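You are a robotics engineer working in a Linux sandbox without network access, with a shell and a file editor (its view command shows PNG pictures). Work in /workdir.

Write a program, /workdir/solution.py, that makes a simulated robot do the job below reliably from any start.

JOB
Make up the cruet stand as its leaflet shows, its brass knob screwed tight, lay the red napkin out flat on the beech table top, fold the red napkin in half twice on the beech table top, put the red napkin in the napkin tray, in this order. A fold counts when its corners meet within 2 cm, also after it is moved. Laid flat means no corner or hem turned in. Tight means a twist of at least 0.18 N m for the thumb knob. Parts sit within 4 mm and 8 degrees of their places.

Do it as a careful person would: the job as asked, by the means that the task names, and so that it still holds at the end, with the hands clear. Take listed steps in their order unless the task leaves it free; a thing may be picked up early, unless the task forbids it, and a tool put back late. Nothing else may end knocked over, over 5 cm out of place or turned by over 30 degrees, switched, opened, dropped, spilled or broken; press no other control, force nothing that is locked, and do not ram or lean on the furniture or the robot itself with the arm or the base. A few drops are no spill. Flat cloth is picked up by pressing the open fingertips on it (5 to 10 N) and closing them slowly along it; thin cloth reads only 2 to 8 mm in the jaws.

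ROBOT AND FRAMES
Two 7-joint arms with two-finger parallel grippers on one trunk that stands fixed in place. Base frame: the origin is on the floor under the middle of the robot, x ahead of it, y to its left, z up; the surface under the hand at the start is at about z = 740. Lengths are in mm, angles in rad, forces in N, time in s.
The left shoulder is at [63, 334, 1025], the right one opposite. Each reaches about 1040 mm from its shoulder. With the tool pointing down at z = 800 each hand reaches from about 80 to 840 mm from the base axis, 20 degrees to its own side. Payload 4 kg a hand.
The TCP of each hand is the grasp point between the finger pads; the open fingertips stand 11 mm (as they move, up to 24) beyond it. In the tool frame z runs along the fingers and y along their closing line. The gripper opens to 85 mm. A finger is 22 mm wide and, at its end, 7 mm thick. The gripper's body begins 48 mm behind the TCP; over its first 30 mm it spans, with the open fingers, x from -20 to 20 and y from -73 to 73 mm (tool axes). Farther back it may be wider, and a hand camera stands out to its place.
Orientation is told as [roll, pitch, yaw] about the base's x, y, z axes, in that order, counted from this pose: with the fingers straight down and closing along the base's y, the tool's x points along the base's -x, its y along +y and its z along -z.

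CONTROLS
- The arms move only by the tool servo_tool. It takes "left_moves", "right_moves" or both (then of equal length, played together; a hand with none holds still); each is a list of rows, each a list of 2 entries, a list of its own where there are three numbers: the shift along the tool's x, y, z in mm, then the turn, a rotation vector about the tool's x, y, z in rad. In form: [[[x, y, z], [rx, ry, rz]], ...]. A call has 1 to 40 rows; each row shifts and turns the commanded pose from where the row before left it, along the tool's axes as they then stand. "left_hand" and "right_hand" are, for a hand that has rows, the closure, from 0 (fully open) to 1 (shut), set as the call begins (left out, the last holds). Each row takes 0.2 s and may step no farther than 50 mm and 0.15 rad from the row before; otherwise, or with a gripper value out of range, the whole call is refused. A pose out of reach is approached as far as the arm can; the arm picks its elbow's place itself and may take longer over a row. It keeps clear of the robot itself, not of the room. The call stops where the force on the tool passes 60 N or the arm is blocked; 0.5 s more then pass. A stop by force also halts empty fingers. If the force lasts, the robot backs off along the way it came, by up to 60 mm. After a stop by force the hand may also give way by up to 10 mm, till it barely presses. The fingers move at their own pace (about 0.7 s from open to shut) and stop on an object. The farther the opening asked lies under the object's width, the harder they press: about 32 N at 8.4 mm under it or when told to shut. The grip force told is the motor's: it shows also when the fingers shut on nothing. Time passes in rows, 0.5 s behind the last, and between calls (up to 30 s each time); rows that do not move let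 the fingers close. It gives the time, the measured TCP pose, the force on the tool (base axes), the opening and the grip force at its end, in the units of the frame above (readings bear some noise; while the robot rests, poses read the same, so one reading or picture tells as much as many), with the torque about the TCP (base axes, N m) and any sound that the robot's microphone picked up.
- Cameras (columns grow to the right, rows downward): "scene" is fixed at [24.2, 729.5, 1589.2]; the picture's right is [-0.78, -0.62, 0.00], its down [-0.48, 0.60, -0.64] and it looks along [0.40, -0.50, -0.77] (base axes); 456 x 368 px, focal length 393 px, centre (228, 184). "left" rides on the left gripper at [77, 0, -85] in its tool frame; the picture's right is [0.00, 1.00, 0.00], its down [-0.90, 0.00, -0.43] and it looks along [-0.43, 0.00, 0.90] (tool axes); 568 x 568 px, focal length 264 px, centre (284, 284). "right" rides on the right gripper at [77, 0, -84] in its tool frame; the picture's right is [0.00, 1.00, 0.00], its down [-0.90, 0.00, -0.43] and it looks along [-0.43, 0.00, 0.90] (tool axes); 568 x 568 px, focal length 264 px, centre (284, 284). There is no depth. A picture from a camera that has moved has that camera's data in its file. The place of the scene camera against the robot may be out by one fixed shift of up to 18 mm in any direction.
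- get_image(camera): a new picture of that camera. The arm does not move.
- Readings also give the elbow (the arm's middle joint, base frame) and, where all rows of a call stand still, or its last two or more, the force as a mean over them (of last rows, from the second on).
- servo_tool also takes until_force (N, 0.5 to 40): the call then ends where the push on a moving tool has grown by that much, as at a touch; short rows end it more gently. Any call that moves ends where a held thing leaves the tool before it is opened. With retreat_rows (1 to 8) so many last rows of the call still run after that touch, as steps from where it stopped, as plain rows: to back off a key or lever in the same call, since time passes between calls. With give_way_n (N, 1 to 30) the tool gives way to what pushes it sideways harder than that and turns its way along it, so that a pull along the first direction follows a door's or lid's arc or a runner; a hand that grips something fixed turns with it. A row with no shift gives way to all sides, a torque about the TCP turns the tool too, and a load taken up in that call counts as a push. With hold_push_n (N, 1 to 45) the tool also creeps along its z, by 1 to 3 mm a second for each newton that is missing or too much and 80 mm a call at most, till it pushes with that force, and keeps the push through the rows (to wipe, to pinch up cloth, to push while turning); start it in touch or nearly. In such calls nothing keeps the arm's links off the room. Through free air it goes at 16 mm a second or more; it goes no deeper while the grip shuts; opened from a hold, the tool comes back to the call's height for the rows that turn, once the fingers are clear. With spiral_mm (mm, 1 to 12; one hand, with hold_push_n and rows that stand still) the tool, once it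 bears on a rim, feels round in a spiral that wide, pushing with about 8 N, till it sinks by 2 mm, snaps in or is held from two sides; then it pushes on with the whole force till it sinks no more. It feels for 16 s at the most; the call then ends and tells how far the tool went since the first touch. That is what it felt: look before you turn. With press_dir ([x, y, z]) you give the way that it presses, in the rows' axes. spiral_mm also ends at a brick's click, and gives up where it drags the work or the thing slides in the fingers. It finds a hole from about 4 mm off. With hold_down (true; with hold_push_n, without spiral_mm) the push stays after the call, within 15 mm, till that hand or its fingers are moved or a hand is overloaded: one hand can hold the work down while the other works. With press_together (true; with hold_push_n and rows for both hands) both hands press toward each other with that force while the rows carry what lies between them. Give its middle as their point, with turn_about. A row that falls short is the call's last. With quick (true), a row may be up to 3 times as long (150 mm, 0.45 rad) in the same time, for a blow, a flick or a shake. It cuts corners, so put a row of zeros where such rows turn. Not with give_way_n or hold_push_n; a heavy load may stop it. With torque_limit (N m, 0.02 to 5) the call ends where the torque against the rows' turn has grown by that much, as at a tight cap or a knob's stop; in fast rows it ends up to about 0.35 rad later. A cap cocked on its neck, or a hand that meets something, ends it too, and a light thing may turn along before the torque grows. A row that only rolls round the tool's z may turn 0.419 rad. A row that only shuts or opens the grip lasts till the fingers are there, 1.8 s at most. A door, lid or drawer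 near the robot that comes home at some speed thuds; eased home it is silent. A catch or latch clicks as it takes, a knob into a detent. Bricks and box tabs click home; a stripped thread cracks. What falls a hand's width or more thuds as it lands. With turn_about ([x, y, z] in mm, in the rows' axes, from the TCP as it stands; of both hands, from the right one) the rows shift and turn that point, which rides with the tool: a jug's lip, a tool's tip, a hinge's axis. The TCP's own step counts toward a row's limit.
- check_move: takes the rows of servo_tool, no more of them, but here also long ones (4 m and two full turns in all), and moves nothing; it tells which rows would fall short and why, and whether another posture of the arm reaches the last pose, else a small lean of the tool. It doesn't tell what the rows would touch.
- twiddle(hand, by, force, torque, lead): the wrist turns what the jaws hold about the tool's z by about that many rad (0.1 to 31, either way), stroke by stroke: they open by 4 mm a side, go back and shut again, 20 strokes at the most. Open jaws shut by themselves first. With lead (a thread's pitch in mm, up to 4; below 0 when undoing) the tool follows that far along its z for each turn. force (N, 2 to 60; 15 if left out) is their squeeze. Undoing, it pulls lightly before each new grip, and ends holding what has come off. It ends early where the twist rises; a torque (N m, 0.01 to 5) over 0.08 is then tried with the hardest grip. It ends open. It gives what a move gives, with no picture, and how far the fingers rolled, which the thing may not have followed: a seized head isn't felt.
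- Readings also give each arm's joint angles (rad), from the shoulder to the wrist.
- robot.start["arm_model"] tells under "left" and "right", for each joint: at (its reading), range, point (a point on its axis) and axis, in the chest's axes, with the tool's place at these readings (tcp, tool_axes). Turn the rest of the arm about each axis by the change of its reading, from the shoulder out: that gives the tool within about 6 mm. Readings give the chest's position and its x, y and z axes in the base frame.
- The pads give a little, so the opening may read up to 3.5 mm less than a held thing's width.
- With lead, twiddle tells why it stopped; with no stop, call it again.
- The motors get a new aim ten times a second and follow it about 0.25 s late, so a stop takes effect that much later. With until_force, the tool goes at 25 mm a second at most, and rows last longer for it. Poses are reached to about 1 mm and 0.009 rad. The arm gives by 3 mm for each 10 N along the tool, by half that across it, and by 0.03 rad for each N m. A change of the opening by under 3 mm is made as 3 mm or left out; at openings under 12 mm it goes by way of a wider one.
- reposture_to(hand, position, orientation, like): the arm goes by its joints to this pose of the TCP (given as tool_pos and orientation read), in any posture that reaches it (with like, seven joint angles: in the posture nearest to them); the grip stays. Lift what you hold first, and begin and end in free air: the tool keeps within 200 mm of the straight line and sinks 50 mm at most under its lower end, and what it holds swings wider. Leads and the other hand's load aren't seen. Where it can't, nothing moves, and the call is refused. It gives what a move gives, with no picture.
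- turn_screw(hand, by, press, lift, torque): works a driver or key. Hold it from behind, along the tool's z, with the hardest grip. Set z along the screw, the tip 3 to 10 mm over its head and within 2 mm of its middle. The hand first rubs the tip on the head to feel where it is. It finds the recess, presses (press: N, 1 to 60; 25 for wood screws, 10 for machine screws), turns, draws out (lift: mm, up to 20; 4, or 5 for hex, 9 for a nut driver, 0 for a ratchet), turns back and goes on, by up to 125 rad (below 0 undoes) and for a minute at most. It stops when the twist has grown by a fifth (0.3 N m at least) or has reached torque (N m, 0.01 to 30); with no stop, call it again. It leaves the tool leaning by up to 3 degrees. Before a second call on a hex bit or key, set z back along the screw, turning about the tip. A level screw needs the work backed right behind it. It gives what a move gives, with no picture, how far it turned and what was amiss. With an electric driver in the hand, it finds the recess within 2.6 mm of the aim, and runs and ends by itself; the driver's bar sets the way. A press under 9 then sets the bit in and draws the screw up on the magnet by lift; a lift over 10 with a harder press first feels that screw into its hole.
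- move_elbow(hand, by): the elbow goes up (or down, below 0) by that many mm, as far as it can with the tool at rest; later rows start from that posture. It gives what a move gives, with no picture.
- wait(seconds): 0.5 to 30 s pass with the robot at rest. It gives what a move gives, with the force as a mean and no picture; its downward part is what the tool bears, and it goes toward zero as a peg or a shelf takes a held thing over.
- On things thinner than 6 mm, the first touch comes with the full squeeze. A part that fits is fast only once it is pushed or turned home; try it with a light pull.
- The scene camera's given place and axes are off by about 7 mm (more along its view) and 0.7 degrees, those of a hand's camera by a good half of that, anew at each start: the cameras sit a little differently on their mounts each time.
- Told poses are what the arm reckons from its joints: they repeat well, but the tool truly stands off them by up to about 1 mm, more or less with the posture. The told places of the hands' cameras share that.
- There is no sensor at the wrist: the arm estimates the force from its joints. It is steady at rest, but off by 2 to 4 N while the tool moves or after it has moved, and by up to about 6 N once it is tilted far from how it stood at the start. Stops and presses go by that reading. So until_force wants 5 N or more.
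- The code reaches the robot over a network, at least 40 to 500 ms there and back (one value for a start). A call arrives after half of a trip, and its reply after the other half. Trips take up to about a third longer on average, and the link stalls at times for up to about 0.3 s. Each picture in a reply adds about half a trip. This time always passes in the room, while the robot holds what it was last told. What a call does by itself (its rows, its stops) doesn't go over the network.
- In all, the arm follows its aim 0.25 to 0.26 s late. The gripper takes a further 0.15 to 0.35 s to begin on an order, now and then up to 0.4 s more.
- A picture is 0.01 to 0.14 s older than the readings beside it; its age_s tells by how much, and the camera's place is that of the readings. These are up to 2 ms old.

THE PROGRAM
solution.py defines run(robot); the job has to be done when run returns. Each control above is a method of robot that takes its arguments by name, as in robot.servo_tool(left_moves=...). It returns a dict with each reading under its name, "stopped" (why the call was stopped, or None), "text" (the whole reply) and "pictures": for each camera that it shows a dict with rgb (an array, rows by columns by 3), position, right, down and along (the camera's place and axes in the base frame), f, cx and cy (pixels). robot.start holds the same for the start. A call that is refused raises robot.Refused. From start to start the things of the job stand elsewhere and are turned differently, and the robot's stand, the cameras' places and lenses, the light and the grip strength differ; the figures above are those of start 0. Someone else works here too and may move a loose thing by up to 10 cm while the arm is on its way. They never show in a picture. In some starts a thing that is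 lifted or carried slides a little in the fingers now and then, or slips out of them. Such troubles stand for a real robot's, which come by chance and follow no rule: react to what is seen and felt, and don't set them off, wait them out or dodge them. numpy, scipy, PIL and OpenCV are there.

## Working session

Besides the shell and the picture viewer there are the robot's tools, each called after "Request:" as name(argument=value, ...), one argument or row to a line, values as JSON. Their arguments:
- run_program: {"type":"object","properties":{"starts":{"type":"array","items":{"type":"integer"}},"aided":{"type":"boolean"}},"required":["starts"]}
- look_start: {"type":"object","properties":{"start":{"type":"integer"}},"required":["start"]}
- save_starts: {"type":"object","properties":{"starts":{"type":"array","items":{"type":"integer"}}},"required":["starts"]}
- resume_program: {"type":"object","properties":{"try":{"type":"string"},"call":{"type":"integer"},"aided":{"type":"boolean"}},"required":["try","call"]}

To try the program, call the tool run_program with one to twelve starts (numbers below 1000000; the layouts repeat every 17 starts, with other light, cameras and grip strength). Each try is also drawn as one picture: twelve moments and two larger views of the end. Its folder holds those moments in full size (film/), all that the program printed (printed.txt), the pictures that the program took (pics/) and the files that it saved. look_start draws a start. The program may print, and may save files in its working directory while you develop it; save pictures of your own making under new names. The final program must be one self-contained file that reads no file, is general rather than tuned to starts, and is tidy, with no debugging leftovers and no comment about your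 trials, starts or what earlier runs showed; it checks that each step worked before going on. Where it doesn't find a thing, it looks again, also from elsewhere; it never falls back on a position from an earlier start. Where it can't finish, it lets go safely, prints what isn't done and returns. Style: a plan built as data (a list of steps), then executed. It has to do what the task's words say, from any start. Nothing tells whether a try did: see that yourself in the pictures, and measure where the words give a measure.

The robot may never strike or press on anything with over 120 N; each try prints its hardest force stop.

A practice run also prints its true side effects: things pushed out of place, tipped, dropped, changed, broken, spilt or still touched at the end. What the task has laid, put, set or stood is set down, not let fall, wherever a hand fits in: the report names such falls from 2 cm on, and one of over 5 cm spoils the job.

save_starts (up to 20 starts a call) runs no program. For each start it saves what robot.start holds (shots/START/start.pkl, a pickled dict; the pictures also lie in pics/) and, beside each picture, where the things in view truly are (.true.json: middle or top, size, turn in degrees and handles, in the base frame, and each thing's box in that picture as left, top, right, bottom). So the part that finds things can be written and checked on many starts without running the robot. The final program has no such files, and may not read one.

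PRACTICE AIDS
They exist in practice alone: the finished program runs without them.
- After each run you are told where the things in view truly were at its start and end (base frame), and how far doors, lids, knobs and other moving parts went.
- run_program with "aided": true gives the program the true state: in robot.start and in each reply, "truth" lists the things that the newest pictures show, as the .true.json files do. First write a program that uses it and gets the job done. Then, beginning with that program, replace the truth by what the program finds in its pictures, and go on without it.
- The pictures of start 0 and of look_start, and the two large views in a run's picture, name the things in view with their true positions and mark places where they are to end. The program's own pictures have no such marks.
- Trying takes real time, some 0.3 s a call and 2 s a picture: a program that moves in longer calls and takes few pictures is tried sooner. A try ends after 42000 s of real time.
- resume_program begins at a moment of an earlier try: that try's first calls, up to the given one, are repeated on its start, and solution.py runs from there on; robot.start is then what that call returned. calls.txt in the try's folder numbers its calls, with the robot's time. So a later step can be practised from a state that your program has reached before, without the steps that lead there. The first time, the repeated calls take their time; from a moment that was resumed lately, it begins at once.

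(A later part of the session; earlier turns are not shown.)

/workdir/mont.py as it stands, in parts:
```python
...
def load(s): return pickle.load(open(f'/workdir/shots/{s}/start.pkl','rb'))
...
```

```bash
cd /workdir && cat > jq.py <<'E'
import sys,pickle,numpy as np
def records(run):
    with open(f'/workdir/runs/{run}/data.pkl','rb') as f:
        while True:
            try: yield pickle.load(f)
            except EOFError: return
run,h=sys.argv[1:3]; a,b=map(int,sys.argv[3:5]); last=None
for r in records(run):
    q=np.round(r['now'][h+'_joint angles'],1)
    if a<=r['n']<=b and (last is None or np.abs(q-last).max()>0.25):
        print(r['n'],np.round(r['now'][h+'_tool_pos']).astype(int).tolist(),np.round(r['now'][h+'_orientation'],1).tolist(),q.tolist()); last=q
E
python3 jq.py 182_start157 left 150 500; grep -n "repos" runs/182_start157/log.txt | cut -c1-150 | head; echo; python3 jq.py 182_start158 left 180 370;  grep -n "repos" runs/182_start158/log.txt | cut -c1-150 | head -5
```

```text
150 [550, 178, 950] [0.0, 0.0, 0.0] [-0.2, 0.7, -0.9, 1.4, 0.6, 1.3, 2.4]
152 [550, 329, 950] [-0.0, 0.0, 0.0] [-0.5, 0.7, -1.0, 1.5, 0.6, 1.3, 2.7]
156 [476, 323, 904] [0.0, -0.0, 0.0] [-0.6, 0.6, -1.0, 1.8, 0.6, 1.0, 2.6]
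159 [476, 473, 904] [0.0, 0.0, 0.0] [0.1, 0.5, 0.7, 1.8, -0.4, 1.0, -2.5]
167 [467, 396, 800] [-0.0, 0.0, 0.0] [0.2, 0.6, 0.6, 2.0, -0.5, 0.7, -2.5]
172 [588, 304, 950] [-0.0, 0.0, -2.0] [0.2, 0.6, 0.2, 1.3, -0.1, 1.2, -1.1]
178 [550, 180, 951] [0.0, -0.0, -0.0] [-0.2, 0.7, -0.9, 1.4, 0.6, 1.3, 2.4]
180 [550, 330, 951] [-0.0, -0.0, 0.0] [-0.5, 0.7, -0.9, 1.5, 0.6, 1.3, 2.7]
185 [287, 414, 905] [-0.0, 0.0, 0.0] [-0.0, 0.1, 0.3, 2.3, -0.0, 0.8, -2.7]
187 [287, 564, 906] [0.0, -0.0, -0.0] [-0.4, 0.2, 0.5, 2.1, -0.2, 0.8, -2.2]
197 [277, 487, 801] [-0.0, -0.0, -0.3] [-0.4, 0.4, 0.3, 2.4, -0.3, 0.3, -1.9]
205 [542, 203, 949] [0.0, 0.0, 1.2] [-0.0, 0.6, -0.5, 1.5, 0.3, 1.2, 1.5]
213 [549, 179, 949] [-0.0, 0.0, -0.0] [-0.1, 0.7, -0.8, 1.4, 0.5, 1.3, 2.5]
215 [549, 330, 950] [-0.0, 0.0, 0.0] [-0.5, 0.6, -0.8, 1.5, 0.5, 1.2, 2.7]
219 [409, 134, 904] [0.0, -0.0, 0.0] [-0.1, 0.5, -0.8, 1.9, 0.5, 1.0, 2.2]
221 [409, 284, 904] [-0.0, 0.0, -0.0] [-0.5, 0.4, -0.9, 2.0, 0.4, 0.9, 2.6]
223 [398, 209, 904] [0.0, 0.0, 0.0] [-0.3, 0.5, -0.9, 2.0, 0.4, 0.9, 2.3]
227 [399, 208, 800] [0.0, 0.0, 0.1] [-0.1, 0.6, -0.6, 2.1, 0.7, 0.6, 2.0]
232 [514, 276, 951] [0.0, -0.0, -0.1] [-0.4, 0.6, -0.9, 1.6, 0.5, 1.2, 2.7]
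239 [550, 179, 950] [0.0, 0.0, 0.0] [-0.1, 0.7, -0.8, 1.4, 0.5, 1.3, 2.5]
241 [549, 330, 950] [-0.0, 0.0, 0.0] [-0.5, 0.7, -0.8, 1.5, 0.5, 1.2, 2.7]
256 [550, 520, 950] [0.0, 0.0, 0.0] [0.0, 0.7, 0.7, 1.4, -0.4, 1.3, -2.4]
260 [550, 371, 949] [0.0, -0.0, -0.0] [0.4, 0.6, 0.8, 1.5, -0.4, 1.2, -2.7]
262 [550, 519, 950] [0.0, -0.0, -0.0] [0.1, 0.7, 0.8, 1.4, -0.4, 1.3, -2.4]
272 [550, 369, 950] [0.0, 0.0, 0.0] [0.4, 0.6, 0.8, 1.5, -0.4, 1.2, -2.7]
274 [550, 518, 950] [-0.0, 0.0, 0.0] [0.0, 0.7, 0.8, 1.4, -0.5, 1.3, -2.4]
278 [549, 370, 950] [0.0, 0.0, 0.0] [0.4, 0.6, 0.8, 1.5, -0.4, 1.2, -2.7]
280 [550, 519, 950] [0.0, 0.0, 0.0] [0.1, 0.7, 0.8, 1.4, -0.5, 1.3, -2.4]
286 [401, 420, 1081] [0.0, -0.0, 0.6] [-0.4, 0.1, -0.2, 1.6, 0.0, 1.4, 2.8]
327 [352, 224, 833] [-0.0, -0.0, -2.6] [0.2, 0.4, -0.2, 2.2, 0.2, 0.5, -1.1]
340 [480, 222, 1099] [0.0, -0.0, 3.1] [0.0, 0.3, -0.3, 1.3, 0.1, 1.5, -0.3]
351 [336, 233, 768] [0.0, 0.0, 3.1] [0.2, 0.6, -0.1, 2.4, 0.3, 0.2, -0.6]
362 [399, 420, 1080] [-0.0, -0.0, 0.6] [-0.6, 0.1, -0.3, 1.6, 0.0, 1.4, 2.8]
366 [357, 279, 834] [0.0, 0.0, -2.3] [-0.0, 0.4, -0.3, 2.3, 0.2, 0.5, -1.2]
376 [359, 279, 766] [0.0, 0.0, -2.3] [0.1, 0.6, -0.1, 2.3, 0.3, 0.2, -1.3]
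381 [480, 190, 1099] [0.0, -0.0, 3.1] [-0.0, 0.4, -0.5, 1.3, 0.2, 1.5, -0.5]
392 [625, 202, 768] [0.0, 0.0, -3.1] [0.0, 1.0, -0.4, 1.3, 0.4, 0.9, -0.5]
404 [400, 420, 1080] [-0.0, -0.0, 0.6] [1.8, -0.6, 1.3, 1.7, 0.6, 1.6, 2.1]
408 [338, 198, 833] [0.0, -0.0, 3.1] [3.0, -0.5, 2.4, 2.3, 0.6, 0.6, -0.9]
417 [338, 193, 766] [0.0, 0.0, 3.1] [3.0, -0.7, 2.5, 2.3, 1.1, 0.4, -1.4]
422 [481, 191, 1098] [0.0, -0.0, -3.1] [2.7, -0.5, 1.9, 1.3, 0.5, 1.6, -0.7]
430 [338, 201, 828] [0.0, 0.0, -3.1] [1.1, 0.5, 1.0, 2.3, -0.7, 0.7, 0.4]
441 [286, 212, 768] [0.0, 0.0, -3.1] [1.0, 0.6, 0.6, 2.5, -1.2, 0.4, 0.7]
452 [400, 419, 1080] [-0.0, -0.0, 0.6] [0.4, 0.1, 0.7, 1.7, -0.1, 1.4, 2.9]
463 [262, 255, 816] [0.0, -0.1, 3.1] [0.7, 0.4, 0.5, 2.5, -0.4, 0.5, 0.2]
465 [262, 366, 817] [0.0, -0.2, 3.1] [0.3, 0.4, 0.5, 2.5, -0.3, 0.5, 0.5]
469 [288, 130, 999] [-0.0, 0.0, 3.1] [0.9, 0.0, 0.2, 2.0, -0.0, 1.1, -0.7]
488 [229, 296, 760] [1.0, 0.0, -3.1] [1.8, -1.1, 2.8, 2.4, -0.3, 0.5, 1.3]
446:#402 864.0 repos L0 [399.8, 420.3, 1080.3] [-0.0, -0.0, 0.6] q[1.7, 0.6, 1.6, 2.1] F[1, 0, 1] w85.3 g0.0  [5s] 
600:#523 1047.2 repos L0 [400.3, 420.1, 1079.9] [0.0, 0.0, 0.6] q[1.7, 0.6, 1.6, 2.1] F[0, -1, 0] w85.3 g0.2  [2s] {'stops so far': '1'}
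606:#527 1051.6 repos L0 [400.2, 419.8, 1079.9] [0.0, 0.0, 0.6] q[1.7, 0.6, 1.6, 2.1] F[0, 0, 0] w85.3 g0.0  [1s] {'stops so far': '1'}
626:#547 1085.2 repos L0 [399.7, 420.2, 1079.8] [0.0, -0.0, 0.6] q[1.7, 0.6, 1.6, 2.1] F[0, 0, 0] w85.3 g0.1  [1s] {'stops so far': '1'}
672:#587 1144.6 repos L0 [400.1, 420.2, 1080.0] [-0.0, 0.0, 0.6] q[1.7, 0.6, 1.6, 2.1] F[0, 0, 1] w85.3 g0.0  [1s] {'stops so far': '1'}
720:#629 1211.0 repos L0 [400.2, 419.0, 1079.5] [-0.0, 0.0, 0.6] q[1.7, 0.8, 1.8, 1.9] F[0, -2, 0] w84.7 g0.0  [0s] {'stops so far': '1'}
781:#678 1285.5 repos L0 [400.0, 420.5, 1079.7] [-0.0, 0.0, 0.6] q[1.7, 0.8, 1.8, 1.9] F[0, 0, -1] w85.3 g0.1  [1s] {'stops so far': '1'}
790:#683 1293.2 repos L0 [399.8, 420.3, 1080.6] [0.0, -0.0, 0.6] q[1.7, 0.8, 1.8, 1.9] F[0, 0, 0] w85.3 g0.1  [1s] {'stops so far': '1'}
879:#755 1404.6 repos L0 [399.9, 419.4, 1080.5] [0.0, -0.0, 0.6] q[1.7, 0.6, 1.6, 2.1] F[-1, 0, 0] w85.3 g0.0  [2s] {'stops so far': '2'}
885:#759 1409.6 repos L0 [399.8, 419.4, 1080.6] [-0.0, 0.0, 0.6] q[1.7, 0.6, 1.6, 2.1] F[0, -1, 1] w85.3 g0.1  [1s] {'stops so far': '2'}

181 [574, 90, 800] [0.0, 0.0, 0.0] [0.1, 1.0, -0.7, 1.3, 0.7, 1.1, 2.2]
186 [674, 421, 952] [0.0, -0.0, -1.8] [-0.1, 0.8, 0.2, 0.9, -0.1, 1.4, -1.1]
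195 [644, 294, 949] [0.0, -0.0, 0.0] [0.3, 0.8, 0.6, 1.1, -0.4, 1.4, -2.9]
202 [713, 96, 904] [-0.0, 0.0, -0.0] [0.2, 1.2, -0.6, 0.4, 0.5, 1.6, 2.7]
204 [714, 244, 904] [-0.0, -0.0, -0.0] [-0.1, 1.0, -0.7, 0.7, 0.6, 1.5, 2.8]
210 [704, 170, 800] [0.0, 0.0, 0.1] [0.0, 1.1, -0.6, 0.9, 0.6, 1.3, 2.5]
215 [713, 354, 952] [0.0, 0.0, 3.0] [-0.1, 0.9, -0.2, 0.7, 0.1, 1.5, 0.1]
224 [644, 292, 949] [0.0, -0.0, -0.0] [-0.3, 0.8, -0.8, 1.1, 0.6, 1.4, 2.7]
227 [645, 442, 949] [0.0, -0.0, 0.0] [0.1, 0.8, 0.7, 1.1, -0.5, 1.4, -2.7]
269 [400, 418, 1081] [0.0, 0.0, 0.6] [-0.6, 0.1, -0.4, 1.6, 0.0, 1.4, 2.7]
307 [343, 251, 834] [-0.0, 0.0, -2.2] [0.0, 0.4, -0.3, 2.3, 0.2, 0.5, -1.4]
315 [342, 244, 767] [0.0, -0.0, -2.2] [0.2, 0.6, -0.2, 2.3, 0.3, 0.2, -1.5]
320 [480, 243, 1099] [0.0, -0.0, -3.1] [-0.2, 0.3, -0.6, 1.3, 0.2, 1.5, -0.4]
331 [625, 209, 768] [0.0, -0.0, 3.1] [-0.0, 1.0, -0.4, 1.3, 0.4, 0.9, -0.5]
343 [400, 420, 1080] [0.0, -0.0, 0.6] [1.8, -0.6, 1.3, 1.7, 0.6, 1.6, 2.1]
349 [446, 83, 835] [0.0, -0.0, -2.8] [3.1, -0.8, 2.2, 1.8, 0.8, 1.0, -1.6]
358 [448, 76, 766] [0.0, 0.0, -2.8] [3.1, -1.0, 2.1, 1.8, 1.1, 1.0, -1.9]
363 [478, 204, 1099] [-0.0, -0.0, -3.1] [2.6, -0.7, 1.6, 1.4, 0.7, 1.8, -0.9]
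377:#340 834.0 repos L0 [400.3, 419.7, 1080.2] [0.0, -0.0, 0.6] q[1.7, 0.6, 1.6, 2.1] F[0, -1, -1] w85.1 g0.0  [6s] 
422:#378 909.1 repos L0 [399.5, 419.7, 1080.6] [0.0, 0.0, 0.6] q[1.7, 0.8, 1.8, 1.9] F[1, -1, -1] w85.1 g0.1  [1s] 
474:#424 985.4 repos L0 [400.0, 420.4, 1079.7] [-0.0, 0.0, 0.6] q[1.7, 0.8, 1.8, 1.9] F[1, 0, -2] w85.1 g0.0  [1s] 
518:#461 1064.0 repos L0 [400.1, 419.9, 1080.0] [-0.0, 0.01, 0.6] q[1.7, 0.8, 1.8, 1.9] F[-2, -1, -1] w84.8 g0.1  [1s] 
559:#495 1131.1 repos L0 [399.5, 420.1, 1080.1] [0.0, -0.0, 0.6] q[1.7, 0.8, 1.8, 1.9] F[1, 2, -1] w85.1 g0.0  [1s] 
```

```bash
cd /workdir && cat src/e_cruet.py
```

```text
# ---------------------------------------------------------------- making up the cruet stand

PAD = 12.0
YAWS = np.radians(np.arange(0, 360, 7.5))
TIP_LEAN = np.radians(62)
THREAD_LEAD = 1.5
KNOB_TORQUES = (0.3, 0.3, 0.3, 0.24, 0.24, 0.22, 0.22)


class Cruet:
    """The left hand's work on the cruet stand."""

    hand = "left"

    def __init__(self, place):
        self.place, self.body = place, place.body
        self.stand, self.board, self.held = None, np.zeros((0, 3)), None
        self.loose, self.fitted, self.mirages, self.surveys = {}, [], [], 0

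    # ---- looking

    def survey(self):
        """Look over the left half of the table from four sides, each time from a little elsewhere."""
        place, eye = self.place, self.place.eyes[self.hand]
        aside = 45 * heading(2.4 * self.surveys) * min(self.surveys, 1)
        self.surveys += 1
        place.park("right")
        views = [place.view_from(self.hand, aside + [x, y, 1090], down(0, lean))
                 for x, y, lean in ((420, 470, 0), (420, 110, 0), (610, 110, 0.2), (610, 470, 0.2))]
        if self.stand is None:
            calibrate(eye, views)
            stand = find_stand(views)
            place.table = Table(views, stand)
            close = [place.view_from(self.hand, at(stand.middle - 20 * heading(yaw), 930), down(yaw))
                     for yaw in (0, 2.1, -2.1)]
            stand = read_wells(close, find_stand(close[-1:]))
            unmoved = [view for view in views + close if fit_stand([view], stand)[1] > 60]
            self.stand = refine_mount(eye, stand, views, unmoved)
        else:
            self.stand = find_stand(views, self.stand)
        self.loose = {}
        for shape in SHAPES:
            part = None if shape in self.fitted else self.search(views, shape)
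            if part:
                self.loose[shape] = part
        if POST in self.loose and self.loose[POST].foot[2] > BOARD_TOP - 4:
            self.board = fit_board(views, self.loose[POST])

    def search(self, views, shape, near=None):
        """Find a loose part on the table, else on the stand."""
        def allowed(points):
            fine = self.place.table.may_bear(points) & ((self.stand.outside_by(points) < 4) == on_stand)
            if near is not None:
                fine &= np.linalg.norm((points - near)[..., :2], axis=-1) < 140
            others = [part for part in self.loose.values() if part.shape is not shape] + self.fitted_parts()
            for other in others + [part for part in self.mirages if part.shape is shape]:
                for share in (-0.3, 0, 0.3):
                    along = other.middle + other.axis * share * other.shape.height
                    fine &= np.linalg.norm((points - along)[..., :2], axis=-1) > other.shape.radius + 6
            return fine

        for on_stand, grounds in ((False, [TABLE, BOARD_TOP] if shape is POST else [TABLE]),
                                  (True, [STAND_TOP, WELL_FLOOR])):
            part = find_part(views, shape, allowed, grounds)
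            if part or near is not None and self.stand.outside_by(near) > 30:
                return part
        return None

    def views_around(self, point, height):
        """Three pictures of a place: from either side, and last from over it."""
        return [self.place.view_from(self.hand, at(point + offset, height), TOOL_DOWN)
                for offset in ([10, -75, 0], [10, 75, 0], [0, 0, 0])]

    def examine(self, shape):
        """Find a loose part and take a close look at it."""
        for _ in range(5):
            if shape not in self.loose:
                self.survey()
            rough = self.loose.pop(shape, None)
            if rough is None:
                continue
            views = self.views_around(rough.middle, CLEAR + 14)
            found = self.search(views, shape, near=rough.middle)
            if found and apart(found.middle, rough.middle) < 30:
                part = study_part(views, found)
                if shape is KNOB and part.toppled and not part.inverted and part.axis @ rough.axis < 0:
                    part = Part(shape, part.middle, -part.swing, part.score)
                if part.score > 0.35 and min(part.shows_in([view]) for view in views) > 0.1:
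                    self.loose[shape] = part
                    return part
                self.mirages.append(found)
            elif found:
                self.loose[shape] = found
        self.mirages = []
        raise Failed(f"the {shape.name} was not found")

    def home(self, shape):
        """A part as it sits when it is fitted."""
        if shape in BOTTLES:
            return Part(shape, self.stand.seat(shape.tint) + UP * shape.height / 2)
        return Part(shape, self.stand.middle + UP * (shape.height / 2 + (POST.height if shape is KNOB else 0)))

    def fitted_parts(self):
        return [self.home(shape) for shape in self.fitted]

    def look_at_stand(self):
        views = self.views_around(self.stand.middle - [25, 0, 0], 950)
        try:
            self.stand = find_stand(views, self.stand)
        except Failed:
            self.survey()
            views = self.views_around(self.stand.middle - [25, 0, 0], 950)
            self.stand = find_stand(views, self.stand)
        return views

    def tell_wells_apart(self, views):
        """The stand may have turned along with the knob, so see anew which well is which."""
        def agreement(stand):
            return sum(Part(shape, stand.seat(tint) + UP * shape.height / 2).shows_in(views) if shape in self.fitted
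                       else mean_tint(views, tint, stand.seat(tint) + 7 * ring(12)).mean() for shape, tint in BOTTLES.items())

        stands = [Stand(self.stand.middle, self.stand.angle + quarter * np.pi / 2, self.stand.tints) for quarter in range(4)]
        log(">>   wells", [round(agreement(stand), 1) for stand in stands])
        self.stand = max(stands, key=agreement)

    def is_home(self, views, shape):
        """Whether a part shows in its place, in all views or in the one where the post hides it least."""
        home = self.home(shape)

        def shows(some):
            part = fit_outline(some, home, np.eye(3), [1, 1, 3, FIXED, FIXED], (5, 3, 2))
            log("   home", shape.name, len(some), part.score, part.shows_in(some), part.middle - home.middle)
            return part.score + 0.4 * part.shows_in(some) > 0.48 and np.linalg.norm(part.middle - home.middle) < 5

        behind = unit(at(home.middle - self.stand.middle, 0))
        return shows(views) or shape in BOTTLES and shows([min(views, key=lambda v: unit(at(home.middle - v.camera()[0], 0)) @ behind)])

    # ---- choosing poses

    def obstacles(self, without):
        parts = [part for part in (*self.loose.values(), *self.fitted_parts()) if part.shape is not without]
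        return np.vstack([self.stand.cloud(), self.board, self.place.table.leaflet_cloud()]
                         + [part.cloud() for part in parts])

    def rate(self, poses, opening, cloud):
        """How good these poses are for the hand, by room around it, reach and wrist; below 0 is no good."""
        arm, worth, wrist = self.body.arms[self.hand], [], []
        for index, (position, axes) in enumerate(poses):
            near = cloud[np.linalg.norm(cloud - position, axis=1) < 330]
            room = clearance(position, axes, opening, near) if len(near) else np.inf
            if room < 1.5 or arm.stretch(position, axes) > 0.99:
                return -1.0
            joints, miss = self.body.foresee(self.hand, poses[:index + 1])
            worth.append(20 + min(room, 12) - min(miss, 30) - 30 * max(abs(joints[5]) - 1.85, 0))
            wrist.append(joints[6])
        winding = abs(wrap((max(wrist) + min(wrist)) / 2)) + np.ptp(wrist) / 2
        return min(worth) - 30 * max(winding - 2.6, 0)

    def grip_pose(self, part, axes):
        """The pose that has a part's gripping place between the pads, with the fingers off the ground."""
        shape = part.shape
        height = shape.height - shape.grip_height if part.inverted else shape.grip_height
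        position = part.foot + part.axis * height - PAD * axes[:, 2]
        ground = max(part.middle[2] - shape.half_height(part.tilt), TABLE)
        return at(position, max(position[2], ground + 2.5 + droop(axes, 2 * shape.radius))), axes

    def grip_from_above(self, part, leans=(0.0,), rises=(0.0,)):
        outward = bearing(part.middle - self.body.arms[self.hand].shoulder)
        lying = 0.3 < part.tilt < 2.8
        yaws = bearing(part.axis) + np.add.outer([0, np.pi], [-0.2, 0, 0.2]).ravel() if lying else YAWS
        cloud, opening = self.obstacles(part.shape), 2 * part.shape.radius + 18
        for lean, rise in itertools.product(leans, rises):
            options = [self.grip_pose(part.moved(UP * rise, np.eye(3)), down(yaw, lean, outward)) for yaw in yaws]
            rated = [(self.rate([pose], opening, cloud) + np.cos(yaw) - 40 * abs(pose[1][2, 1]) * (not lying)
                      - 10 * abs(pose[1][:, 1] @ part.axis) * lying, pose) for yaw, pose in zip(yaws, options)]
            worth, pose = max(rated, key=lambda option: option[0])
            if worth > 5:
                return pose
        return None

    def tipping(self, part, way, cloud):
        """The worth, the grip and the last pose for tipping a part so that its end along `way` comes down."""
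        shape = part.shape
        grip = self.grip_pose(part, down(way + np.pi, TIP_LEAN, way))
        swing = turn(np.cross(UP, heading(way)) * np.pi / 2)
        after = (grip[0] + UP * max(shape.grip_height - shape.radius, 3), swing @ grip[1])
        return self.rate([grip, after], 2 * shape.radius + 18, cloud), grip, after

    def tipping_ways(self, spot):
        """The headings in which the arm can tip a thing: about at right angles to its reach."""
        return bearing(spot - self.body.arms[self.hand].shoulder) + np.array([-1.2, -0.8, -1.6, 1.2, 0.8, 1.6])

    def best_tipping(self, part):
        """Hover over a part ready to tip it where it lies; None if the arm can't do that there."""
        ways = self.tipping_ways(part.middle) if part.inverted else [bearing(-part.axis)]
        cloud = self.obstacles(part.shape)
        options = sorted((self.tipping(part, way, cloud) for way in ways), key=lambda option: -option[0])
        for worth, grip, after in options[:2]:
            if worth > 25:
                self.hover(part, grip, then=[after])
                if self.body.reaches(self.hand, [grip, (grip[0] + 60 * UP, grip[1]), (grip[0] + 60 * UP, after[1]), after]):
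                    return grip, after
        return None

    def free_spots(self, cloud, here):
        """Other places on the table with much room around them, at an easy reach; the best first."""
        table = self.place.table
        spots = mesh(np.arange(table.front + 90, table.leaflet_foot - 80, 20),
                     np.arange(table.left - 520, table.left - 60, 20), TABLE).reshape(-1, 3)
        room = np.linalg.norm(spots[:, None, :2] - cloud[None, ::3, :2], axis=2).min(1)
        reach = np.linalg.norm((spots - self.body.arms[self.hand].shoulder)[:, :2], axis=1)
        chosen = [here]
        for index in np.argsort(np.maximum(np.abs(reach - 510) - 60, 0) - np.minimum(room, 110)):
            if len(chosen) < 50 and room[index] > 35 and all(apart(spots[index], other) > 35 for other in chosen):
                chosen.append(spots[index])
        if len(chosen) == 1:
            raise Failed("there is no free spot on the table")
        return chosen[1:]

    # ---- handling

    def in_hand(self):
        position, axes = self.body.pose(self.hand)
        return self.held.moved(position, axes)

    def hold(self, part):
        position, axes = self.body.pose(self.hand)
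        self.held = part.moved(-axes.T @ position, axes.T)

    def check_width(self, shape):
        if not -8 < self.body.width(self.hand) - 2 * shape.radius < 9:
            raise Failed(f"the {shape.name} is not between the fingers")

    def hover(self, part, grip, then=()):
        self.place.travel(self.hand, *grip, CLEAR + droop(grip[1], 0), opening=2 * part.shape.radius + 18, then=then)

    def pick_up(self, part, grip):
        """Take a part that the hand hovers over."""
        body, place, hand, shape = self.body, self.place, self.hand, part.shape
        position, axes = grip
        place.lower(hand, position, axes)
        body.settle(hand, position, axes)
        views = [place.look(hand)]
        seen = fit_outline(views, part, np.eye(3), [3, 3, FIXED, FIXED, FIXED])
        sight = np.linspace(views[0].camera()[0], part.middle + 10 * UP, 30)
        hidden = np.linalg.norm(self.obstacles(shape)[:, None] - sight[:-5], axis=2).min() < 8
        if hidden or apart(seen.middle, part.middle) < 2.5:
            seen = part
        if not hidden and (seen.shows_in(views) < 0.15 or apart(seen.middle, part.middle) > 6):
            raise Failed(f"the {shape.name} is no longer where it was")
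        body.settle(hand, position + seen.middle - part.middle, axes)
        body.jaws(hand, 0)
        self.check_width(shape)
        del self.loose[shape]
        self.hold(seen)
        self.held = self.held.moved([0, -self.held.middle[1], 0], np.eye(3))
        width = body.width(hand)
        body.shift(hand, 25 * UP, step=10)
        self.check_width(shape)
        if part.tilt < 0.1 and body.width(hand) < width - 3:
            body.go(hand, position + 15 * UP, until_force=6)
            self.release()
            raise Failed(f"the {shape.name} has slid in the fingers")

    def draw_in(self):
        """Bring a part that was taken near the table's edge farther in, as low as the things around it allow."""
        table, (position, axes) = self.place.table, self.body.aim[self.hand]
        inward = np.array([max(table.front + 120 - position[0], 0), min(table.left - 110 - position[1], 0), 0])
        cloud, load = self.obstacles(self.held.shape), np.vstack([self.held.cloud()[::4] @ axes.T - sag * UP for sag in (0, 15)])
        for rise, swing in itertools.product(range(0, 100, 20), (0, 0.5, -0.5)) if np.linalg.norm(inward) > 20 else ():
            way = np.linspace(0, 1, 9)[:, None] * (turn(UP * swing) @ inward) + position + rise * UP
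            if all(clearance(point, axes, self.body.width(self.hand), cloud) > 6
                   and spatial.distance.cdist(load + point, cloud).min() > 10 for point in way):
                return self.body.play({self.hand: glide((position, axes), (way[0], axes), 3) + [(p, axes) for p in way[1:]]})

    def carry(self, position, axes):
        """Bring the held part over a position, above all else on the table."""
        if self.body.aim[self.hand][0][2] < CLEAR:
            self.draw_in()
        level = CLEAR + max(np.linalg.norm(self.held.cloud(), axis=1).max(), droop(axes, 0))
        self.place.travel(self.hand, position, axes, level)
        self.check_width(self.held.shape)

    def release(self):
        self.body.jaws(self.hand, 2 * self.held.shape.radius + 14)
        self.held = None
        position, axes = self.body.aim[self.hand]
        above = at(position, max(position[2] + 15, CLEAR + droop(axes, 0)))
        self.body.go(self.hand, above, self.body.leaning(self.hand, above, axes, 0.99), step=25)

    def touch_down(self, lowest, highest, force=6):
        """Lower the hand till the part bears, which it can between two heights of the TCP; gives the height."""
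        height = np.inf
        for _ in range(6):
            touched = self.body.go(self.hand, at(self.body.aim[self.hand][0], lowest), until_force=force)
            before, height = height, self.body.pose(self.hand)[0][2]
            if not touched or height < highest or before - height < 3:
                break
        return height

    def set_down(self, spot, axes):
        """Put the held part on the table at a spot, with the hand in these axes."""
        part = self.held.moved(np.zeros(3), axes)
        position = at(spot, TABLE + part.shape.half_height(part.tilt)) - part.middle
        self.place.lower(self.hand, at(position, min(position[2] + 45, self.body.aim[self.hand][0][2])), axes)
        self.touch_down(position[2] - 12, position[2] + 8)
        self.loose[part.shape] = self.in_hand()
        self.release()

    def put_aside(self):
        """Take the held part to a free spot; unless it is upright, to one where it can be tipped up."""
        part, axes = self.in_hand(), self.body.aim[self.hand][1]
        shape, cloud = part.shape, self.obstacles(part.shape)
        spots = self.free_spots(cloud, part.middle)
        spot = spots[0]
        if part.toppled:
            def worth(option):
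                ways = option[1] + np.array([-0.08, 0.08])
                poses = zip(*resting(shape, np.array([[*option[0][:2], way + np.pi] for way in ways]), TABLE, np.pi / 2))
                return min(round(self.tipping(Part(shape, *pose), way, cloud)[0]) for pose, way in zip(poses, ways))

            spot, way = max(((spot, way) for spot in spots for way in self.tipping_ways(spot)), key=worth)
            if not part.inverted:
                axes = turn(UP * (way - bearing(-part.axis))) @ axes
        self.carry(at(spot - axes @ self.held.middle, CLEAR), axes)
        self.set_down(spot, axes)

    def fetch(self, shape):
        """Get a part upright into the hand, first standing it up or bringing it in reach if need be."""
        for _ in range(7):
            part = self.examine(shape)
            upright = part.tilt < 0.1 and part.score > (0.7 if shape is KNOB else 0.45)
            grip = self.grip_from_above(part) if upright else None
            if grip:
                self.hover(part, grip)
                return self.pick_up(part, grip)
            tip = self.best_tipping(part) if part.toppled else None
            if tip:
                grip, (_, tipped) = tip
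                self.pick_up(part, grip)
                self.body.shift(self.hand, 35 * UP, step=15)
                try:
                    self.body.go(self.hand, self.body.aim[self.hand][0], tipped, swing=0.1)
                except OutOfReach:
                    tipped = grip[1]
                self.set_down(part.middle, tipped)
                continue
            grip = self.grip_from_above(part, leans=(0.0, 0.25, -0.2, 0.5, -0.4), rises=(0, 5, 10))
            if grip is None:
                raise Failed(f"there is no room for the fingers around the {shape.name}")
            self.hover(part, grip)
            self.pick_up(part, grip)
            self.put_aside()
        raise Failed(f"the {shape.name} would not stand upright")

    def pose_over(self, foot, axes):
        """The TCP position that puts the held part's foot at a point."""
        return foot - axes @ self.held.foot

    def present(self, shape, entry):
        """Bring the held part's foot just over the place where it goes in, at the height `entry`."""
        cloud, home = self.obstacles(shape), self.home(shape)
        inward = bearing(self.stand.middle - home.middle) if shape in BOTTLES else 0.0

        def worth(yaw):
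            poses = [(self.pose_over(at(home.foot, z), down(yaw)), down(yaw)) for z in (home.foot[2], entry + 10)]
            rating = self.rate(poses, 2 * shape.radius + 14, cloud[cloud[:, 2] > STAND_TOP])
            return rating + 4 * np.cos(yaw - inward) if rating > 0 else -9

        yaw = max(YAWS, key=worth)
        if worth(yaw) < 0:
            raise Failed(f"the hand has no way to the place of the {shape.name}")
        axes = down(yaw)
        self.carry(self.pose_over(home.foot, axes), axes)
        view = self.place.look(self.hand)
        self.stand = find_stand([view], self.stand)
        if apart(self.home(shape).middle, home.middle) > 8:
            return self.present(shape, entry)
        slid = max((self.in_hand().moved(-UP * by, np.eye(3)) for by in range(-2, 22, 2)),
                   key=lambda part: fit_outline([view], part, axes, [FIXED] * 5, (2,)).score)
        seen = fit_outline([view], slid, axes, [0.1, FIXED, 3, FIXED, FIXED], (3, 2))
        if seen.score < (0.33 if shape is KNOB else 0.25):
            raise Failed(f"the {shape.name} has turned in the fingers")
        self.hold(seen)
        position = self.pose_over(at(self.home(shape).foot, entry + 6), axes)
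        self.place.lower(self.hand, position, axes)
        self.body.settle(self.hand, position, axes)
        return position[2] - 6

    def insert(self, shape, entry):
        """Lower the held part into its place, feeling for the opening if it meets the rim."""
        rim = self.present(shape, entry)
        seated = rim - entry + self.home(shape).foot[2]
        height = self.touch_down(seated - 8, rim + 4)
        if height > seated + 3:
            self.body.play({self.hand: [self.body.aim[self.hand]] * 2}, hold_push_n=8, spiral_mm=5)
            height = self.touch_down(seated - 8, seated + 4, force=9)
        if height > seated + 22:
            raise Failed(f"the {shape.name} does not go home")

    # ---- steps

    def fit(self, shape):
        """Put the post over the rod, or a bottle into the well of its colour."""
        if shape not in self.loose and self.is_home(self.look_at_stand(), shape):
            return self.fitted.append(shape)
        self.fetch(shape)
        self.insert(shape, STAND_TOP if shape in BOTTLES else ROD_TOP)
        self.release()
        if not self.is_home(self.look_at_stand(), shape):
            raise Failed(f"the {shape.name} does not sit in its place")
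        self.fitted.append(shape)

    def knob_height(self):
        """How far the knob stands over its seat, or None if it isn't on the rod."""
        views, home = self.look_at_stand(), self.home(KNOB)
        self.tell_wells_apart(views)
        rough = max((home.moved(UP * rise, np.eye(3)) for rise in range(0, 15, 2)),
                    key=lambda part: part.shows_in(views, alone=True))
        part = fit_outline(views, rough, np.eye(3), [2, 2, 4, FIXED, FIXED], (4, 3, 2))
        on_rod = part.shows_in(views) > 0.3 and apart(part.middle, home.middle) < 4
        return part.middle[2] - home.middle[2] if on_rod else None

    def twist_knob(self, by, torque=KNOB_TORQUES[0]):
        """Turn the knob on; tells whether it came tight."""
        reply = self.body.call("twiddle", hand=self.hand, by=by, lead=THREAD_LEAD, torque=torque)
        self.body.aim[self.hand] = self.body.pose(self.hand)
        return "torque asked for" in (reply["stopped"] or "")

    def start_knob(self):
        if KNOB not in self.loose and self.knob_height() is not None:
            return
        self.fetch(KNOB)
        rim = self.pose_over(at(self.stand.middle, ROD_TOP), TOOL_DOWN)[2]
        self.present(KNOB, ROD_TOP)
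        if self.touch_down(rim - 8, rim + 4, force=5) < rim - 6:
            raise Failed("the knob missed the rod")
        self.twist_knob(9)
        self.release()
        if self.knob_height() is None:
            raise Failed("the knob did not take the thread")

    def tighten_knob(self):
        rise = self.knob_height()
        if rise is None:
            self.start_knob()
            rise = self.knob_height() or 0.0
        position = self.home(KNOB).middle + UP * (rise + PAD + 1)
        self.place.travel(self.hand, position, TOOL_DOWN, ROD_TOP + 55, opening=44)
        self.place.lower(self.hand, position, TOOL_DOWN)
        self.body.settle(self.hand, position, TOOL_DOWN)
        tight = any(self.twist_knob(31, torque) for torque in KNOB_TORQUES[0 if rise > 2 else 2:])
        self.body.shift(self.hand, 45 * UP, step=20)
        rise = self.knob_height()
        if not tight or rise is None or rise > 3.5:
            raise Failed("the knob is not screwed down tight")
        self.fitted = [shape for shape in self.fitted if shape is not KNOB] + [KNOB]

    def move_stand(self, spot):
        """Carry the stand by its top to a spot, just off the table; if it comes down on something, less far."""
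        body, place, hand = self.body, self.place, self.hand
        top, width = (self.home(KNOB).middle, 2 * KNOB.radius) if KNOB in self.fitted else (at(self.stand.middle, ROD_TOP - 3), 8)
        way = at(spot, 0) - at(top, 0)
        yaw = bearing(top + way / 2 - body.arms[hand].shoulder)
        axes = min((body.leaning(hand, end + 50 * UP, down(yaw)) for end in (top, top + way)), key=lambda r: -r[2, 2])
        position = top - PAD * axes[:, 2] + UP * 11 * abs(axes[2, 0])
        place.travel(hand, position, axes, ROD_TOP + 55, opening=44)
        place.lower(hand, position, axes)
        body.jaws(hand, 0)
        if abs(body.width(hand) - width) > 7:
            raise Failed("the cruet stand is not between the fingers")
        for share in (1, 0.75, 0.5, 0):
            body.go(hand, at(body.aim[hand][0], position[2] + 11), step=4)
            body.go(hand, position + share * way + 11 * UP, step=10)
            body.go(hand, position + share * way, step=4)
            if body.pose(hand)[0][2] < position[2] + 3.5:
                break
        body.jaws(hand, 44)
        body.shift(hand, 45 * UP, step=20)
        self.stand = Stand(top + share * way, self.stand.angle, self.stand.tints)
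        self.look_at_stand()

    def stand_spots(self):
        """Places on the beech top to which the stand can be carried straight, past all that lies about."""
        table, here = self.place.table, self.stand.middle
        spots = mesh(np.arange(table.front + 100, table.leaflet_foot - 100, 10),
                     np.arange(table.left - 450, table.left - 95, 10), STAND_TOP).reshape(-1, 3)
        cloud = np.vstack([self.board, table.leaflet_cloud()[:1]] + [part.cloud() for part in self.loose.values()])
        axes = turn(UP * (self.stand.angle - np.pi / 4))
        local, ways = (cloud[::2] - here) @ axes, (spots - here) @ axes
        least = np.minimum(np.abs(local[:, :2]).max(1) - 0.5, STAND_HALF + 10)
        free = [(np.abs(local - share * ways[:, None])[..., :2].max(2) > least).all(1) for share in np.linspace(0, 1, 16)]
        return spots[np.all(free, 0)]

    def bring_stand_in_reach(self):
        arm = self.body.arms[self.hand]

        def stretch(middle):
            return max(arm.stretch(at(middle + self.stand.well(index) - self.stand.middle, 860), TOOL_DOWN)
                       for index in range(4))

        if stretch(self.stand.middle) > 0.995:
            spots = [spot for spot in self.stand_spots() if stretch(spot) < 0.97]
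            if spots:
                self.move_stand(min(spots, key=lambda spot: apart(spot, self.stand.middle)))

    def clear_stand_away(self):
        """Move the finished stand to the left, so that the middle of the table is free."""
        arm = self.body.arms[self.hand]
        spots = [spot for spot in self.stand_spots() if arm.stretch(at(spot, 930), TOOL_DOWN) < 0.97]
        if spots:
            best = max(spots, key=lambda spot: spot[1] - 0.1 * apart(spot, self.stand.middle))
            if best[1] > self.stand.middle[1] + 25:
                self.move_stand(best)

    def check(self):
        """Make sure that all parts still sit in their places."""
        views = self.look_at_stand()
        for shape in BOTTLES:
            if not self.is_home(views, shape):
                self.fitted = [other for other in self.fitted if other is not shape]
                self.fit(shape)

    def let_go(self):
        """Set down what the hand still holds and draw it clear; what is known of the parts no longer counts."""
        body, hand = self.body, self.hand
        body.play({hand: [body.aim[hand]] * 3})
        if self.held is not None and body.width(hand) > 8:
            try:
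                self.put_aside()
            except Failed:
                self.touch_down(TABLE + 20, TABLE + 30)
        self.held, self.loose = None, {}
        body.jaws(hand, max(body.width(hand) + 14, 44))
        self.place.withdraw(hand)
```

```bash
cd /workdir && grep -h "elbow \[" runs/1[5-8]*/log.txt | python3 -c "
import sys,re
n=f=0
for l in sys.stdin:
    q=[float(x) for x in re.findall(r'-?\d+\.\d*',l.split('] [')[1])]; n+=1; f+=q[1]<0
print(n,f)"; python3 jq.py 182_start166 left 330 510 | tail -12; sed -n '1,200p' runs/182_start164/log.txt | grep -v " pic " | cut -c1-190 | sed -n '14,95p'
```

```text
38 3
403 [400, 419, 1079] [0.0, -0.0, 0.6] [-1.1, 0.2, -1.1, 1.6, 0.2, 1.4, 2.6]
411 [383, 350, 832] [-0.0, 0.0, -3.1] [-0.4, 0.4, -0.4, 2.2, 0.3, 0.6, -0.3]
420 [383, 340, 766] [0.0, 0.0, 3.1] [-0.2, 0.6, -0.3, 2.3, 0.4, 0.3, -0.4]
425 [530, 340, 1098] [-0.0, 0.0, -3.1] [-0.3, 0.4, -0.5, 1.2, 0.2, 1.6, -0.1]
433 [445, 193, 829] [0.0, 0.0, -3.1] [0.0, 0.6, -0.5, 1.9, 0.4, 0.7, -0.7]
444 [395, 208, 768] [0.0, 0.0, -3.1] [0.1, 0.6, -0.3, 2.1, 0.5, 0.4, -0.9]
456 [400, 421, 1080] [-0.0, 0.0, 0.6] [1.8, -0.6, 1.3, 1.7, 0.6, 1.6, 2.1]
472 [365, 258, 816] [0.0, -0.0, -3.1] [2.8, -0.5, 2.5, 2.3, 0.6, 0.5, -0.8]
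474 [364, 369, 817] [-0.0, 0.0, -3.1] [2.4, -0.5, 2.4, 2.3, 0.7, 0.5, -0.5]
478 [397, 134, 999] [-0.0, 0.0, -3.1] [2.9, -0.4, 2.1, 1.8, 0.3, 1.2, -0.9]
498 [395, 136, 1001] [0.0, -0.0, 3.1] [2.7, -0.5, 1.8, 1.8, 0.5, 1.3, -1.0]
507 [326, 234, 761] [1.0, -0.0, -2.9] [2.0, -1.2, 2.6, 2.4, -1.1, 0.4, 1.7]
#19 55.4 servo L15 [368.2, 370.4, 903.7] [-0.0, -0.0, 0.0] q[2.2, -0.2, 0.8, -2.8] F[0, 1, 1] w85.2 g0.1  [4s] 
#21 57.0 servo L4 [367.7, 520.8, 903.9] [-0.0, -0.0, 0.0] q[2.0, -0.3, 0.9, -2.3] F[0, 0, 0] w85.2 g0.0  [1s] 
#23 58.0 servo L2 [357.8, 444.8, 903.8] [0.0, -0.0, 0.0] q[2.1, -0.2, 0.8, -2.5] F[1, 1, 0] w85.2 g0.0  [1s] 
#25 60.8 servo L1 [357.7, 445.3, 913.8] [0.0, -0.0, 0.0] q[2.1, -0.2, 0.8, -2.5] F[0, 1, -1] w85.2 g0.0  [2s] 
#26 61.9 servo L3 [358.2, 446.2, 913.8] [-0.0, -0.0, -0.39] q[2.1, -0.2, 0.8, -2.2] F[1, 1, 0] w37.2 g0.0  [1s] 
#27 66.0 servo L5 [358.3, 446.4, 825.7] [-0.0, -0.0, -0.39] q[2.2, -0.4, 0.6, -2.0] F[0, 1, 2] w37.2 g0.0  [2s] 
#29 67.5 servo L1 [358.1, 446.4, 825.6] [-0.0, -0.0, -0.39] q[2.2, -0.4, 0.6, -1.9] F[0, 1, 2] w18.5 g35.1  [1s] 
#30 68.7 servo L3 [358.1, 446.5, 851.0] [-0.0, -0.0, -0.39] q[2.2, -0.3, 0.6, -2.0] F[-2, 0, -2] w18.5 g34.9  [1s] 
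#31 71.5 servo L11 [366.7, 393.6, 870.9] [0.0, 0.0, -0.39] q[2.2, -0.3, 0.7, -2.2] F[1, 2, 1] w0.0 g25.6 stopped in row 10 (left hand): the held thing left the tool; the commanded  [3s] 
!! FAILED put the post over the rod 31 stopped in row 10 (left hand): the held thing left the tool; the commanded pose is now the measured one
#32 72.7 servo L3 [366.8, 393.6, 870.9] [-0.0, -0.0, -0.39] q[2.2, -0.3, 0.7, -2.2] F[1, 2, 1] w0.0 g25.9  [1s] 
#33 74.0 servo L1 [366.8, 393.6, 870.9] [-0.0, -0.0, -0.39] q[2.2, -0.3, 0.7, -2.2] F[1, 2, 1] w43.5 g0.0  [1s] 
#34 75.0 servo L2 [366.3, 393.6, 950.0] [-0.0, -0.0, -0.39] q[2.1, -0.1, 1.0, -2.4] F[0, 1, -1] w43.5 g0.0  [1s] 
#35 75.7 servo L1 [366.7, 393.7, 949.7] [-0.0, -0.0, -0.39] q[2.1, -0.1, 1.0, -2.4] F[-1, 1, -1] w43.5 g0.0  [0s] 
#36 83.9 servo L38 [366.7, 393.3, 949.9] [-0.0, -0.0, 0.6] q[2.1, -0.0, 0.9, 2.8] F[0, 1, 1] w85.2 g0.1  [5s] 
== STEP put the post over the rod 36
#37 86.6 servo L7 [595.7, 184.2, 950.0] [0.0, -0.0, 0.0] q[1.2, 0.1, 1.2, 2.8] F[0, 1, -1] w85.2 g0.1  [2s] 
#39 88.8 servo L4 [596.6, 332.8, 949.4] [0.0, -0.0, 0.0] q[1.3, 0.2, 1.2, 3.0] F[0, 2, 0] w85.2 g0.1  [1s] 
#41 90.6 servo L2 [585.7, 259.7, 949.7] [0.0, -0.0, 0.0] q[1.3, 0.2, 1.2, 2.8] F[0, 0, 0] w85.2 g0.1  [1s] 
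   home handle post 3 0.21306818181818182 -0.9990706679122189 [-0.01791154  0.01966477 -2.25343272]
#43 92.4 servo R1 [400.1, -419.9, 1079.9] [-0.0, 0.0, -0.6] q[1.6, 0.1, 1.4, 2.7] F[-1, -1, 0] w85.2 g0.0  [1s] 
#44 101.0 servo L40 [408.8, 474.3, 1073.5] [0.0, -0.0, -0.69] q[1.6, -0.2, 1.4, -1.9] F[0, 0, -1] w85.2 g0.0  [5s] 
#45 103.3 servo L5 [386.3, 500.9, 1089.2] [0.0, -0.0, -0.0] q[1.6, -0.1, 1.4, -2.5] F[0, 2, -1] w85.2 g0.0  [1s] 
#47 112.0 servo L40 [387.1, 180.2, 1089.6] [-0.0, -0.01, 0.69] q[1.6, -0.0, 1.4, 2.1] F[0, 1, 0] w85.2 g0.0  [5s] 
#48 113.5 servo L5 [387.2, 140.6, 1089.4] [0.0, 0.0, 0.0] q[1.6, -0.0, 1.4, 2.7] F[1, 1, 1] w84.8 g0.0  [1s] 
#50 115.9 servo L5 [576.3, 140.2, 1090.6] [0.0, -0.2, -0.0] q[1.2, -0.0, 1.3, 2.8] F[-1, 1, 0] w85.2 g0.1  [1s] 
#52 124.7 servo L40 [576.4, 460.0, 1089.9] [0.13, -0.15, -0.7] q[1.3, -0.8, 1.6, -1.6] F[-1, 0, 1] w85.2 g0.0  [6s] 
#53 126.3 servo L5 [576.7, 500.1, 1090.2] [0.0, -0.2, 0.0] q[1.2, -0.9, 1.7, -2.2] F[-1, 1, 0] w85.2 g0.0  [1s] 
#55 135.2 servo L8 [377.3, 269.5, 903.7] [-0.0, 0.0, 0.0] q[2.1, -0.9, 1.4, -2.2] F[1, 1, 1] w85.2 g0.1  [5s] 
#57 137.5 servo L4 [376.8, 418.3, 903.4] [-0.0, 0.0, 0.0] q[2.1, -0.8, 1.3, -1.8] F[-1, 0, 0] w85.2 g0.1  [1s] 
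#59 139.3 servo L2 [367.4, 344.4, 904.1] [-0.0, 0.0, 0.0] q[2.2, -0.9, 1.3, -2.0] F[0, 3, -1] w85.2 g0.0  [1s] 
#61 143.5 servo L1 [367.2, 344.3, 913.3] [-0.0, -0.0, 0.0] q[2.2, -0.8, 1.3, -2.0] F[0, 0, 1] w85.2 g0.0  [3s] 
#62 146.5 servo L12 [368.0, 362.2, 913.7] [0.0, 0.0, -1.58] q[2.2, -0.5, 1.0, -0.8] F[1, 1, 0] w37.5 g0.1  [2s] 
#63 152.6 servo L7 [367.3, 362.7, 775.7] [0.0, 0.0, -1.58] q[2.3, -1.1, 0.6, -0.4] F[0, 1, 1] w37.5 g0.1  [4s] 
#65 154.1 servo L1 [366.1, 362.7, 782.7] [0.0, 0.0, -1.58] q[2.3, -1.0, 0.6, -0.4] F[-5, 1, 20] w0.0 g24.9  [1s] 
!! FAILED put the post over the rod 65 the handle post is not between the fingers
#66 155.3 servo L3 [366.3, 362.7, 782.7] [0.0, 0.0, -1.58] q[2.3, -1.0, 0.6, -0.4] F[-5, 1, 20] w0.0 g24.9  [1s] 
#67 157.4 servo L1 [366.4, 362.8, 782.9] [0.0, 0.0, -1.58] q[2.3, -1.0, 0.6, -0.4] F[0, 1, 0] w44.5 g0.0  [2s] 
#68 158.8 servo L4 [368.5, 362.5, 943.3] [0.0, 0.0, -1.58] q[2.1, -0.4, 1.0, -0.9] F[0, 0, 0] w44.5 g0.1  [1s] 
#69 159.5 servo L1 [365.3, 362.4, 949.3] [0.0, 0.0, -1.58] q[2.1, -0.4, 1.1, -0.9] F[0, 1, 0] w44.5 g0.0  [1s] 
#70 160.3 servo L1 [365.4, 362.4, 949.2] [0.0, 0.0, -1.58] q[2.1, -0.4, 1.1, -0.9] F[0, 1, -1] w44.5 g0.0  [1s] 
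#71 164.2 servo L16 [365.8, 362.7, 949.2] [0.0, 0.01, 0.6] q[2.1, -0.8, 1.5, -2.5] F[0, 0, 0] w84.8 g0.1  [2s] 
== STEP put the post over the rod 71
#72 172.8 servo L40 [549.2, 218.5, 949.0] [0.01, 0.0, 1.37] q[1.5, -0.2, 1.2, 1.7] F[0, 2, 0] w84.8 g0.1  [5s] 
#73 175.5 servo L10 [595.0, 182.7, 948.2] [0.0, 0.01, -0.0] q[1.2, -0.0, 1.3, 2.9] F[0, 2, 1] w84.8 g0.1  [2s] 
#75 177.7 servo L4 [595.8, 331.3, 948.6] [0.0, 0.0, -0.0] q[1.3, 0.2, 1.2, 3.0] F[0, 1, 0] w84.8 g0.0  [1s] 
#76 179.2 servo L1 [595.6, 334.7, 949.6] [0.0, -0.0, -0.0] q[1.3, 0.2, 1.2, 3.0] F[0, 0, 1] w84.8 g0.1  [1s] 
#78 180.3 servo L2 [586.0, 258.9, 950.5] [0.0, -0.0, -0.0] q[1.3, 0.2, 1.2, 2.8] F[-1, 2, 0] w84.8 g0.1  [1s] 
   home handle post 3 0.2471590909090909 -0.9990138442762362 [ 0.13517329  0.04316588 -2.50841393]
#80 182.1 servo R1 [400.0, -420.0, 1079.9] [-0.0, 0.0, -0.6] q[1.6, 0.1, 1.4, 2.7] F[0, -1, 1] w85.2 g0.1  [1s] 
#81 190.8 servo L40 [441.5, 408.7, 1074.3] [0.0, -0.0, -0.7] q[1.6, -0.2, 1.4, -2.0] F[0, 0, 1] w84.8 g0.1  [5s] 
#82 192.3 servo L5 [423.8, 426.9, 1088.9] [-0.0, -0.0, -0.0] q[1.6, -0.2, 1.5, -2.7] F[0, 1, 0] w84.8 g0.0  [1s] 
#84 201.0 servo L40 [421.7, 106.8, 1089.4] [0.0, -0.0, 0.7] q[1.4, -0.0, 1.5, 1.9] F[0, 2, 0] w84.8 g0.1  [5s] 
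#85 202.5 servo L5 [424.1, 65.4, 1090.7] [-0.0, 0.0, 0.0] q[1.3, 0.0, 1.5, 2.5] F[1, 1, 0] w84.8 g0.0  [1s] 
#87 204.3 servo L5 [614.6, 65.2, 1089.9] [0.0, -0.19, -0.0] q[0.8, 0.1, 1.5, 2.6] F[1, 1, 1] w84.8 g0.0  [1s] 
#89 207.4 servo L8 [615.4, 423.8, 1088.2] [-0.0, -0.2, -0.0] q[1.1, 0.4, 1.4, 3.1] F[0, 1, 1] w84.8 g0.0  [2s] 
#90 208.9 servo L1 [613.0, 425.9, 1089.8] [-0.0, -0.2, -0.0] q[1.1, 0.4, 1.4, 3.1] F[0, 0, 1] w84.8 g0.0  [1s] 
#92 217.2 servo L8 [376.9, 270.4, 904.2] [0.0, -0.0, 0.0] q[2.1, 0.3, 0.8, 2.6] F[0, 0, 1] w84.8 g0.1  [4s] 
#94 226.0 servo L40 [377.3, 403.6, 903.8] [0.0, 0.0, -0.7] q[2.1, -0.1, 0.8, -2.1] F[0, 0, 1] w84.8 g0.1  [5s] 
#95 227.5 servo L5 [377.7, 420.4, 904.5] [0.0, -0.0, 0.0] q[2.1, -0.2, 0.8, -2.6] F[0, 0, -1] w84.8 g0.1  [1s] 
#97 228.6 servo L2 [367.7, 345.3, 904.4] [0.0, -0.0, 0.0] q[2.2, -0.2, 0.8, -2.9] F[0, 1, 0] w84.8 g0.0  [1s] 
!! FAILED put the post over the rod 98 there is no room for the fingers around the handle post
#99 233.5 servo L3 [367.8, 345.7, 904.0] [0.0, -0.0, 0.0] q[2.2, -0.2, 0.8, -2.9] F[-1, 0, 1] w84.8 g0.1  [3s] 
#100 234.2 servo L1 [367.8, 345.7, 904.0] [0.0, -0.0, 0.0] q[2.2, -0.2, 0.8, -2.9] F[-1, 0, 1] w84.8 g0.0  [1s] 
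#101 235.2 servo L2 [368.0, 345.6, 951.4] [0.0, -0.0, 0.0] q[2.1, -0.1, 1.0, -3.0] F[0, 0, 0] w84.8 g0.0  [1s] 
#102 235.9 servo L1 [367.8, 345.6, 950.6] [0.0, -0.0, 0.0] q[2.1, -0.1, 1.0, -3.0] F[1, 0, 0] w84.8 g0.1  [0s] 
#103 244.5 servo L40 [367.6, 346.0, 950.4] [-0.0, 0.0, 0.74] q[2.1, -0.0, 1.0, 2.5] F[0, 1, 0] w84.8 g0.1  [5s] 
#104 245.2 servo L1 [368.1, 345.9, 950.6] [-0.0, 0.0, 0.6] q[2.1, 0.0, 1.0, 2.6] F[0, 1, 0] w84.8 g0.0  [0s] 
>> == cruet done 0 real 4 min
```

```bash
cd /workdir && cat lp.py; timeout 100 python3 lp.py 182_start164 60 64 98 96
```

```text
import pickle,cv2,numpy as np,sys,glob
f=open(glob.glob(f'/workdir/runs/{sys.argv[1]}*/data.pkl')[0],'rb'); D=[]
while True:
    try: D.append(pickle.load(f))
    except EOFError: break
want=[int(a) for a in sys.argv[2:]]
ims=[cv2.resize(cv2.imdecode(d['pic']['png'],1)[:,:,::-1],(568,568)) for d in ([D[i] for i in want] if want[0]<0 else [d for d in D if d['n'] in want])]
cv2.imwrite('/workdir/v/a.png',np.hstack(ims))
```

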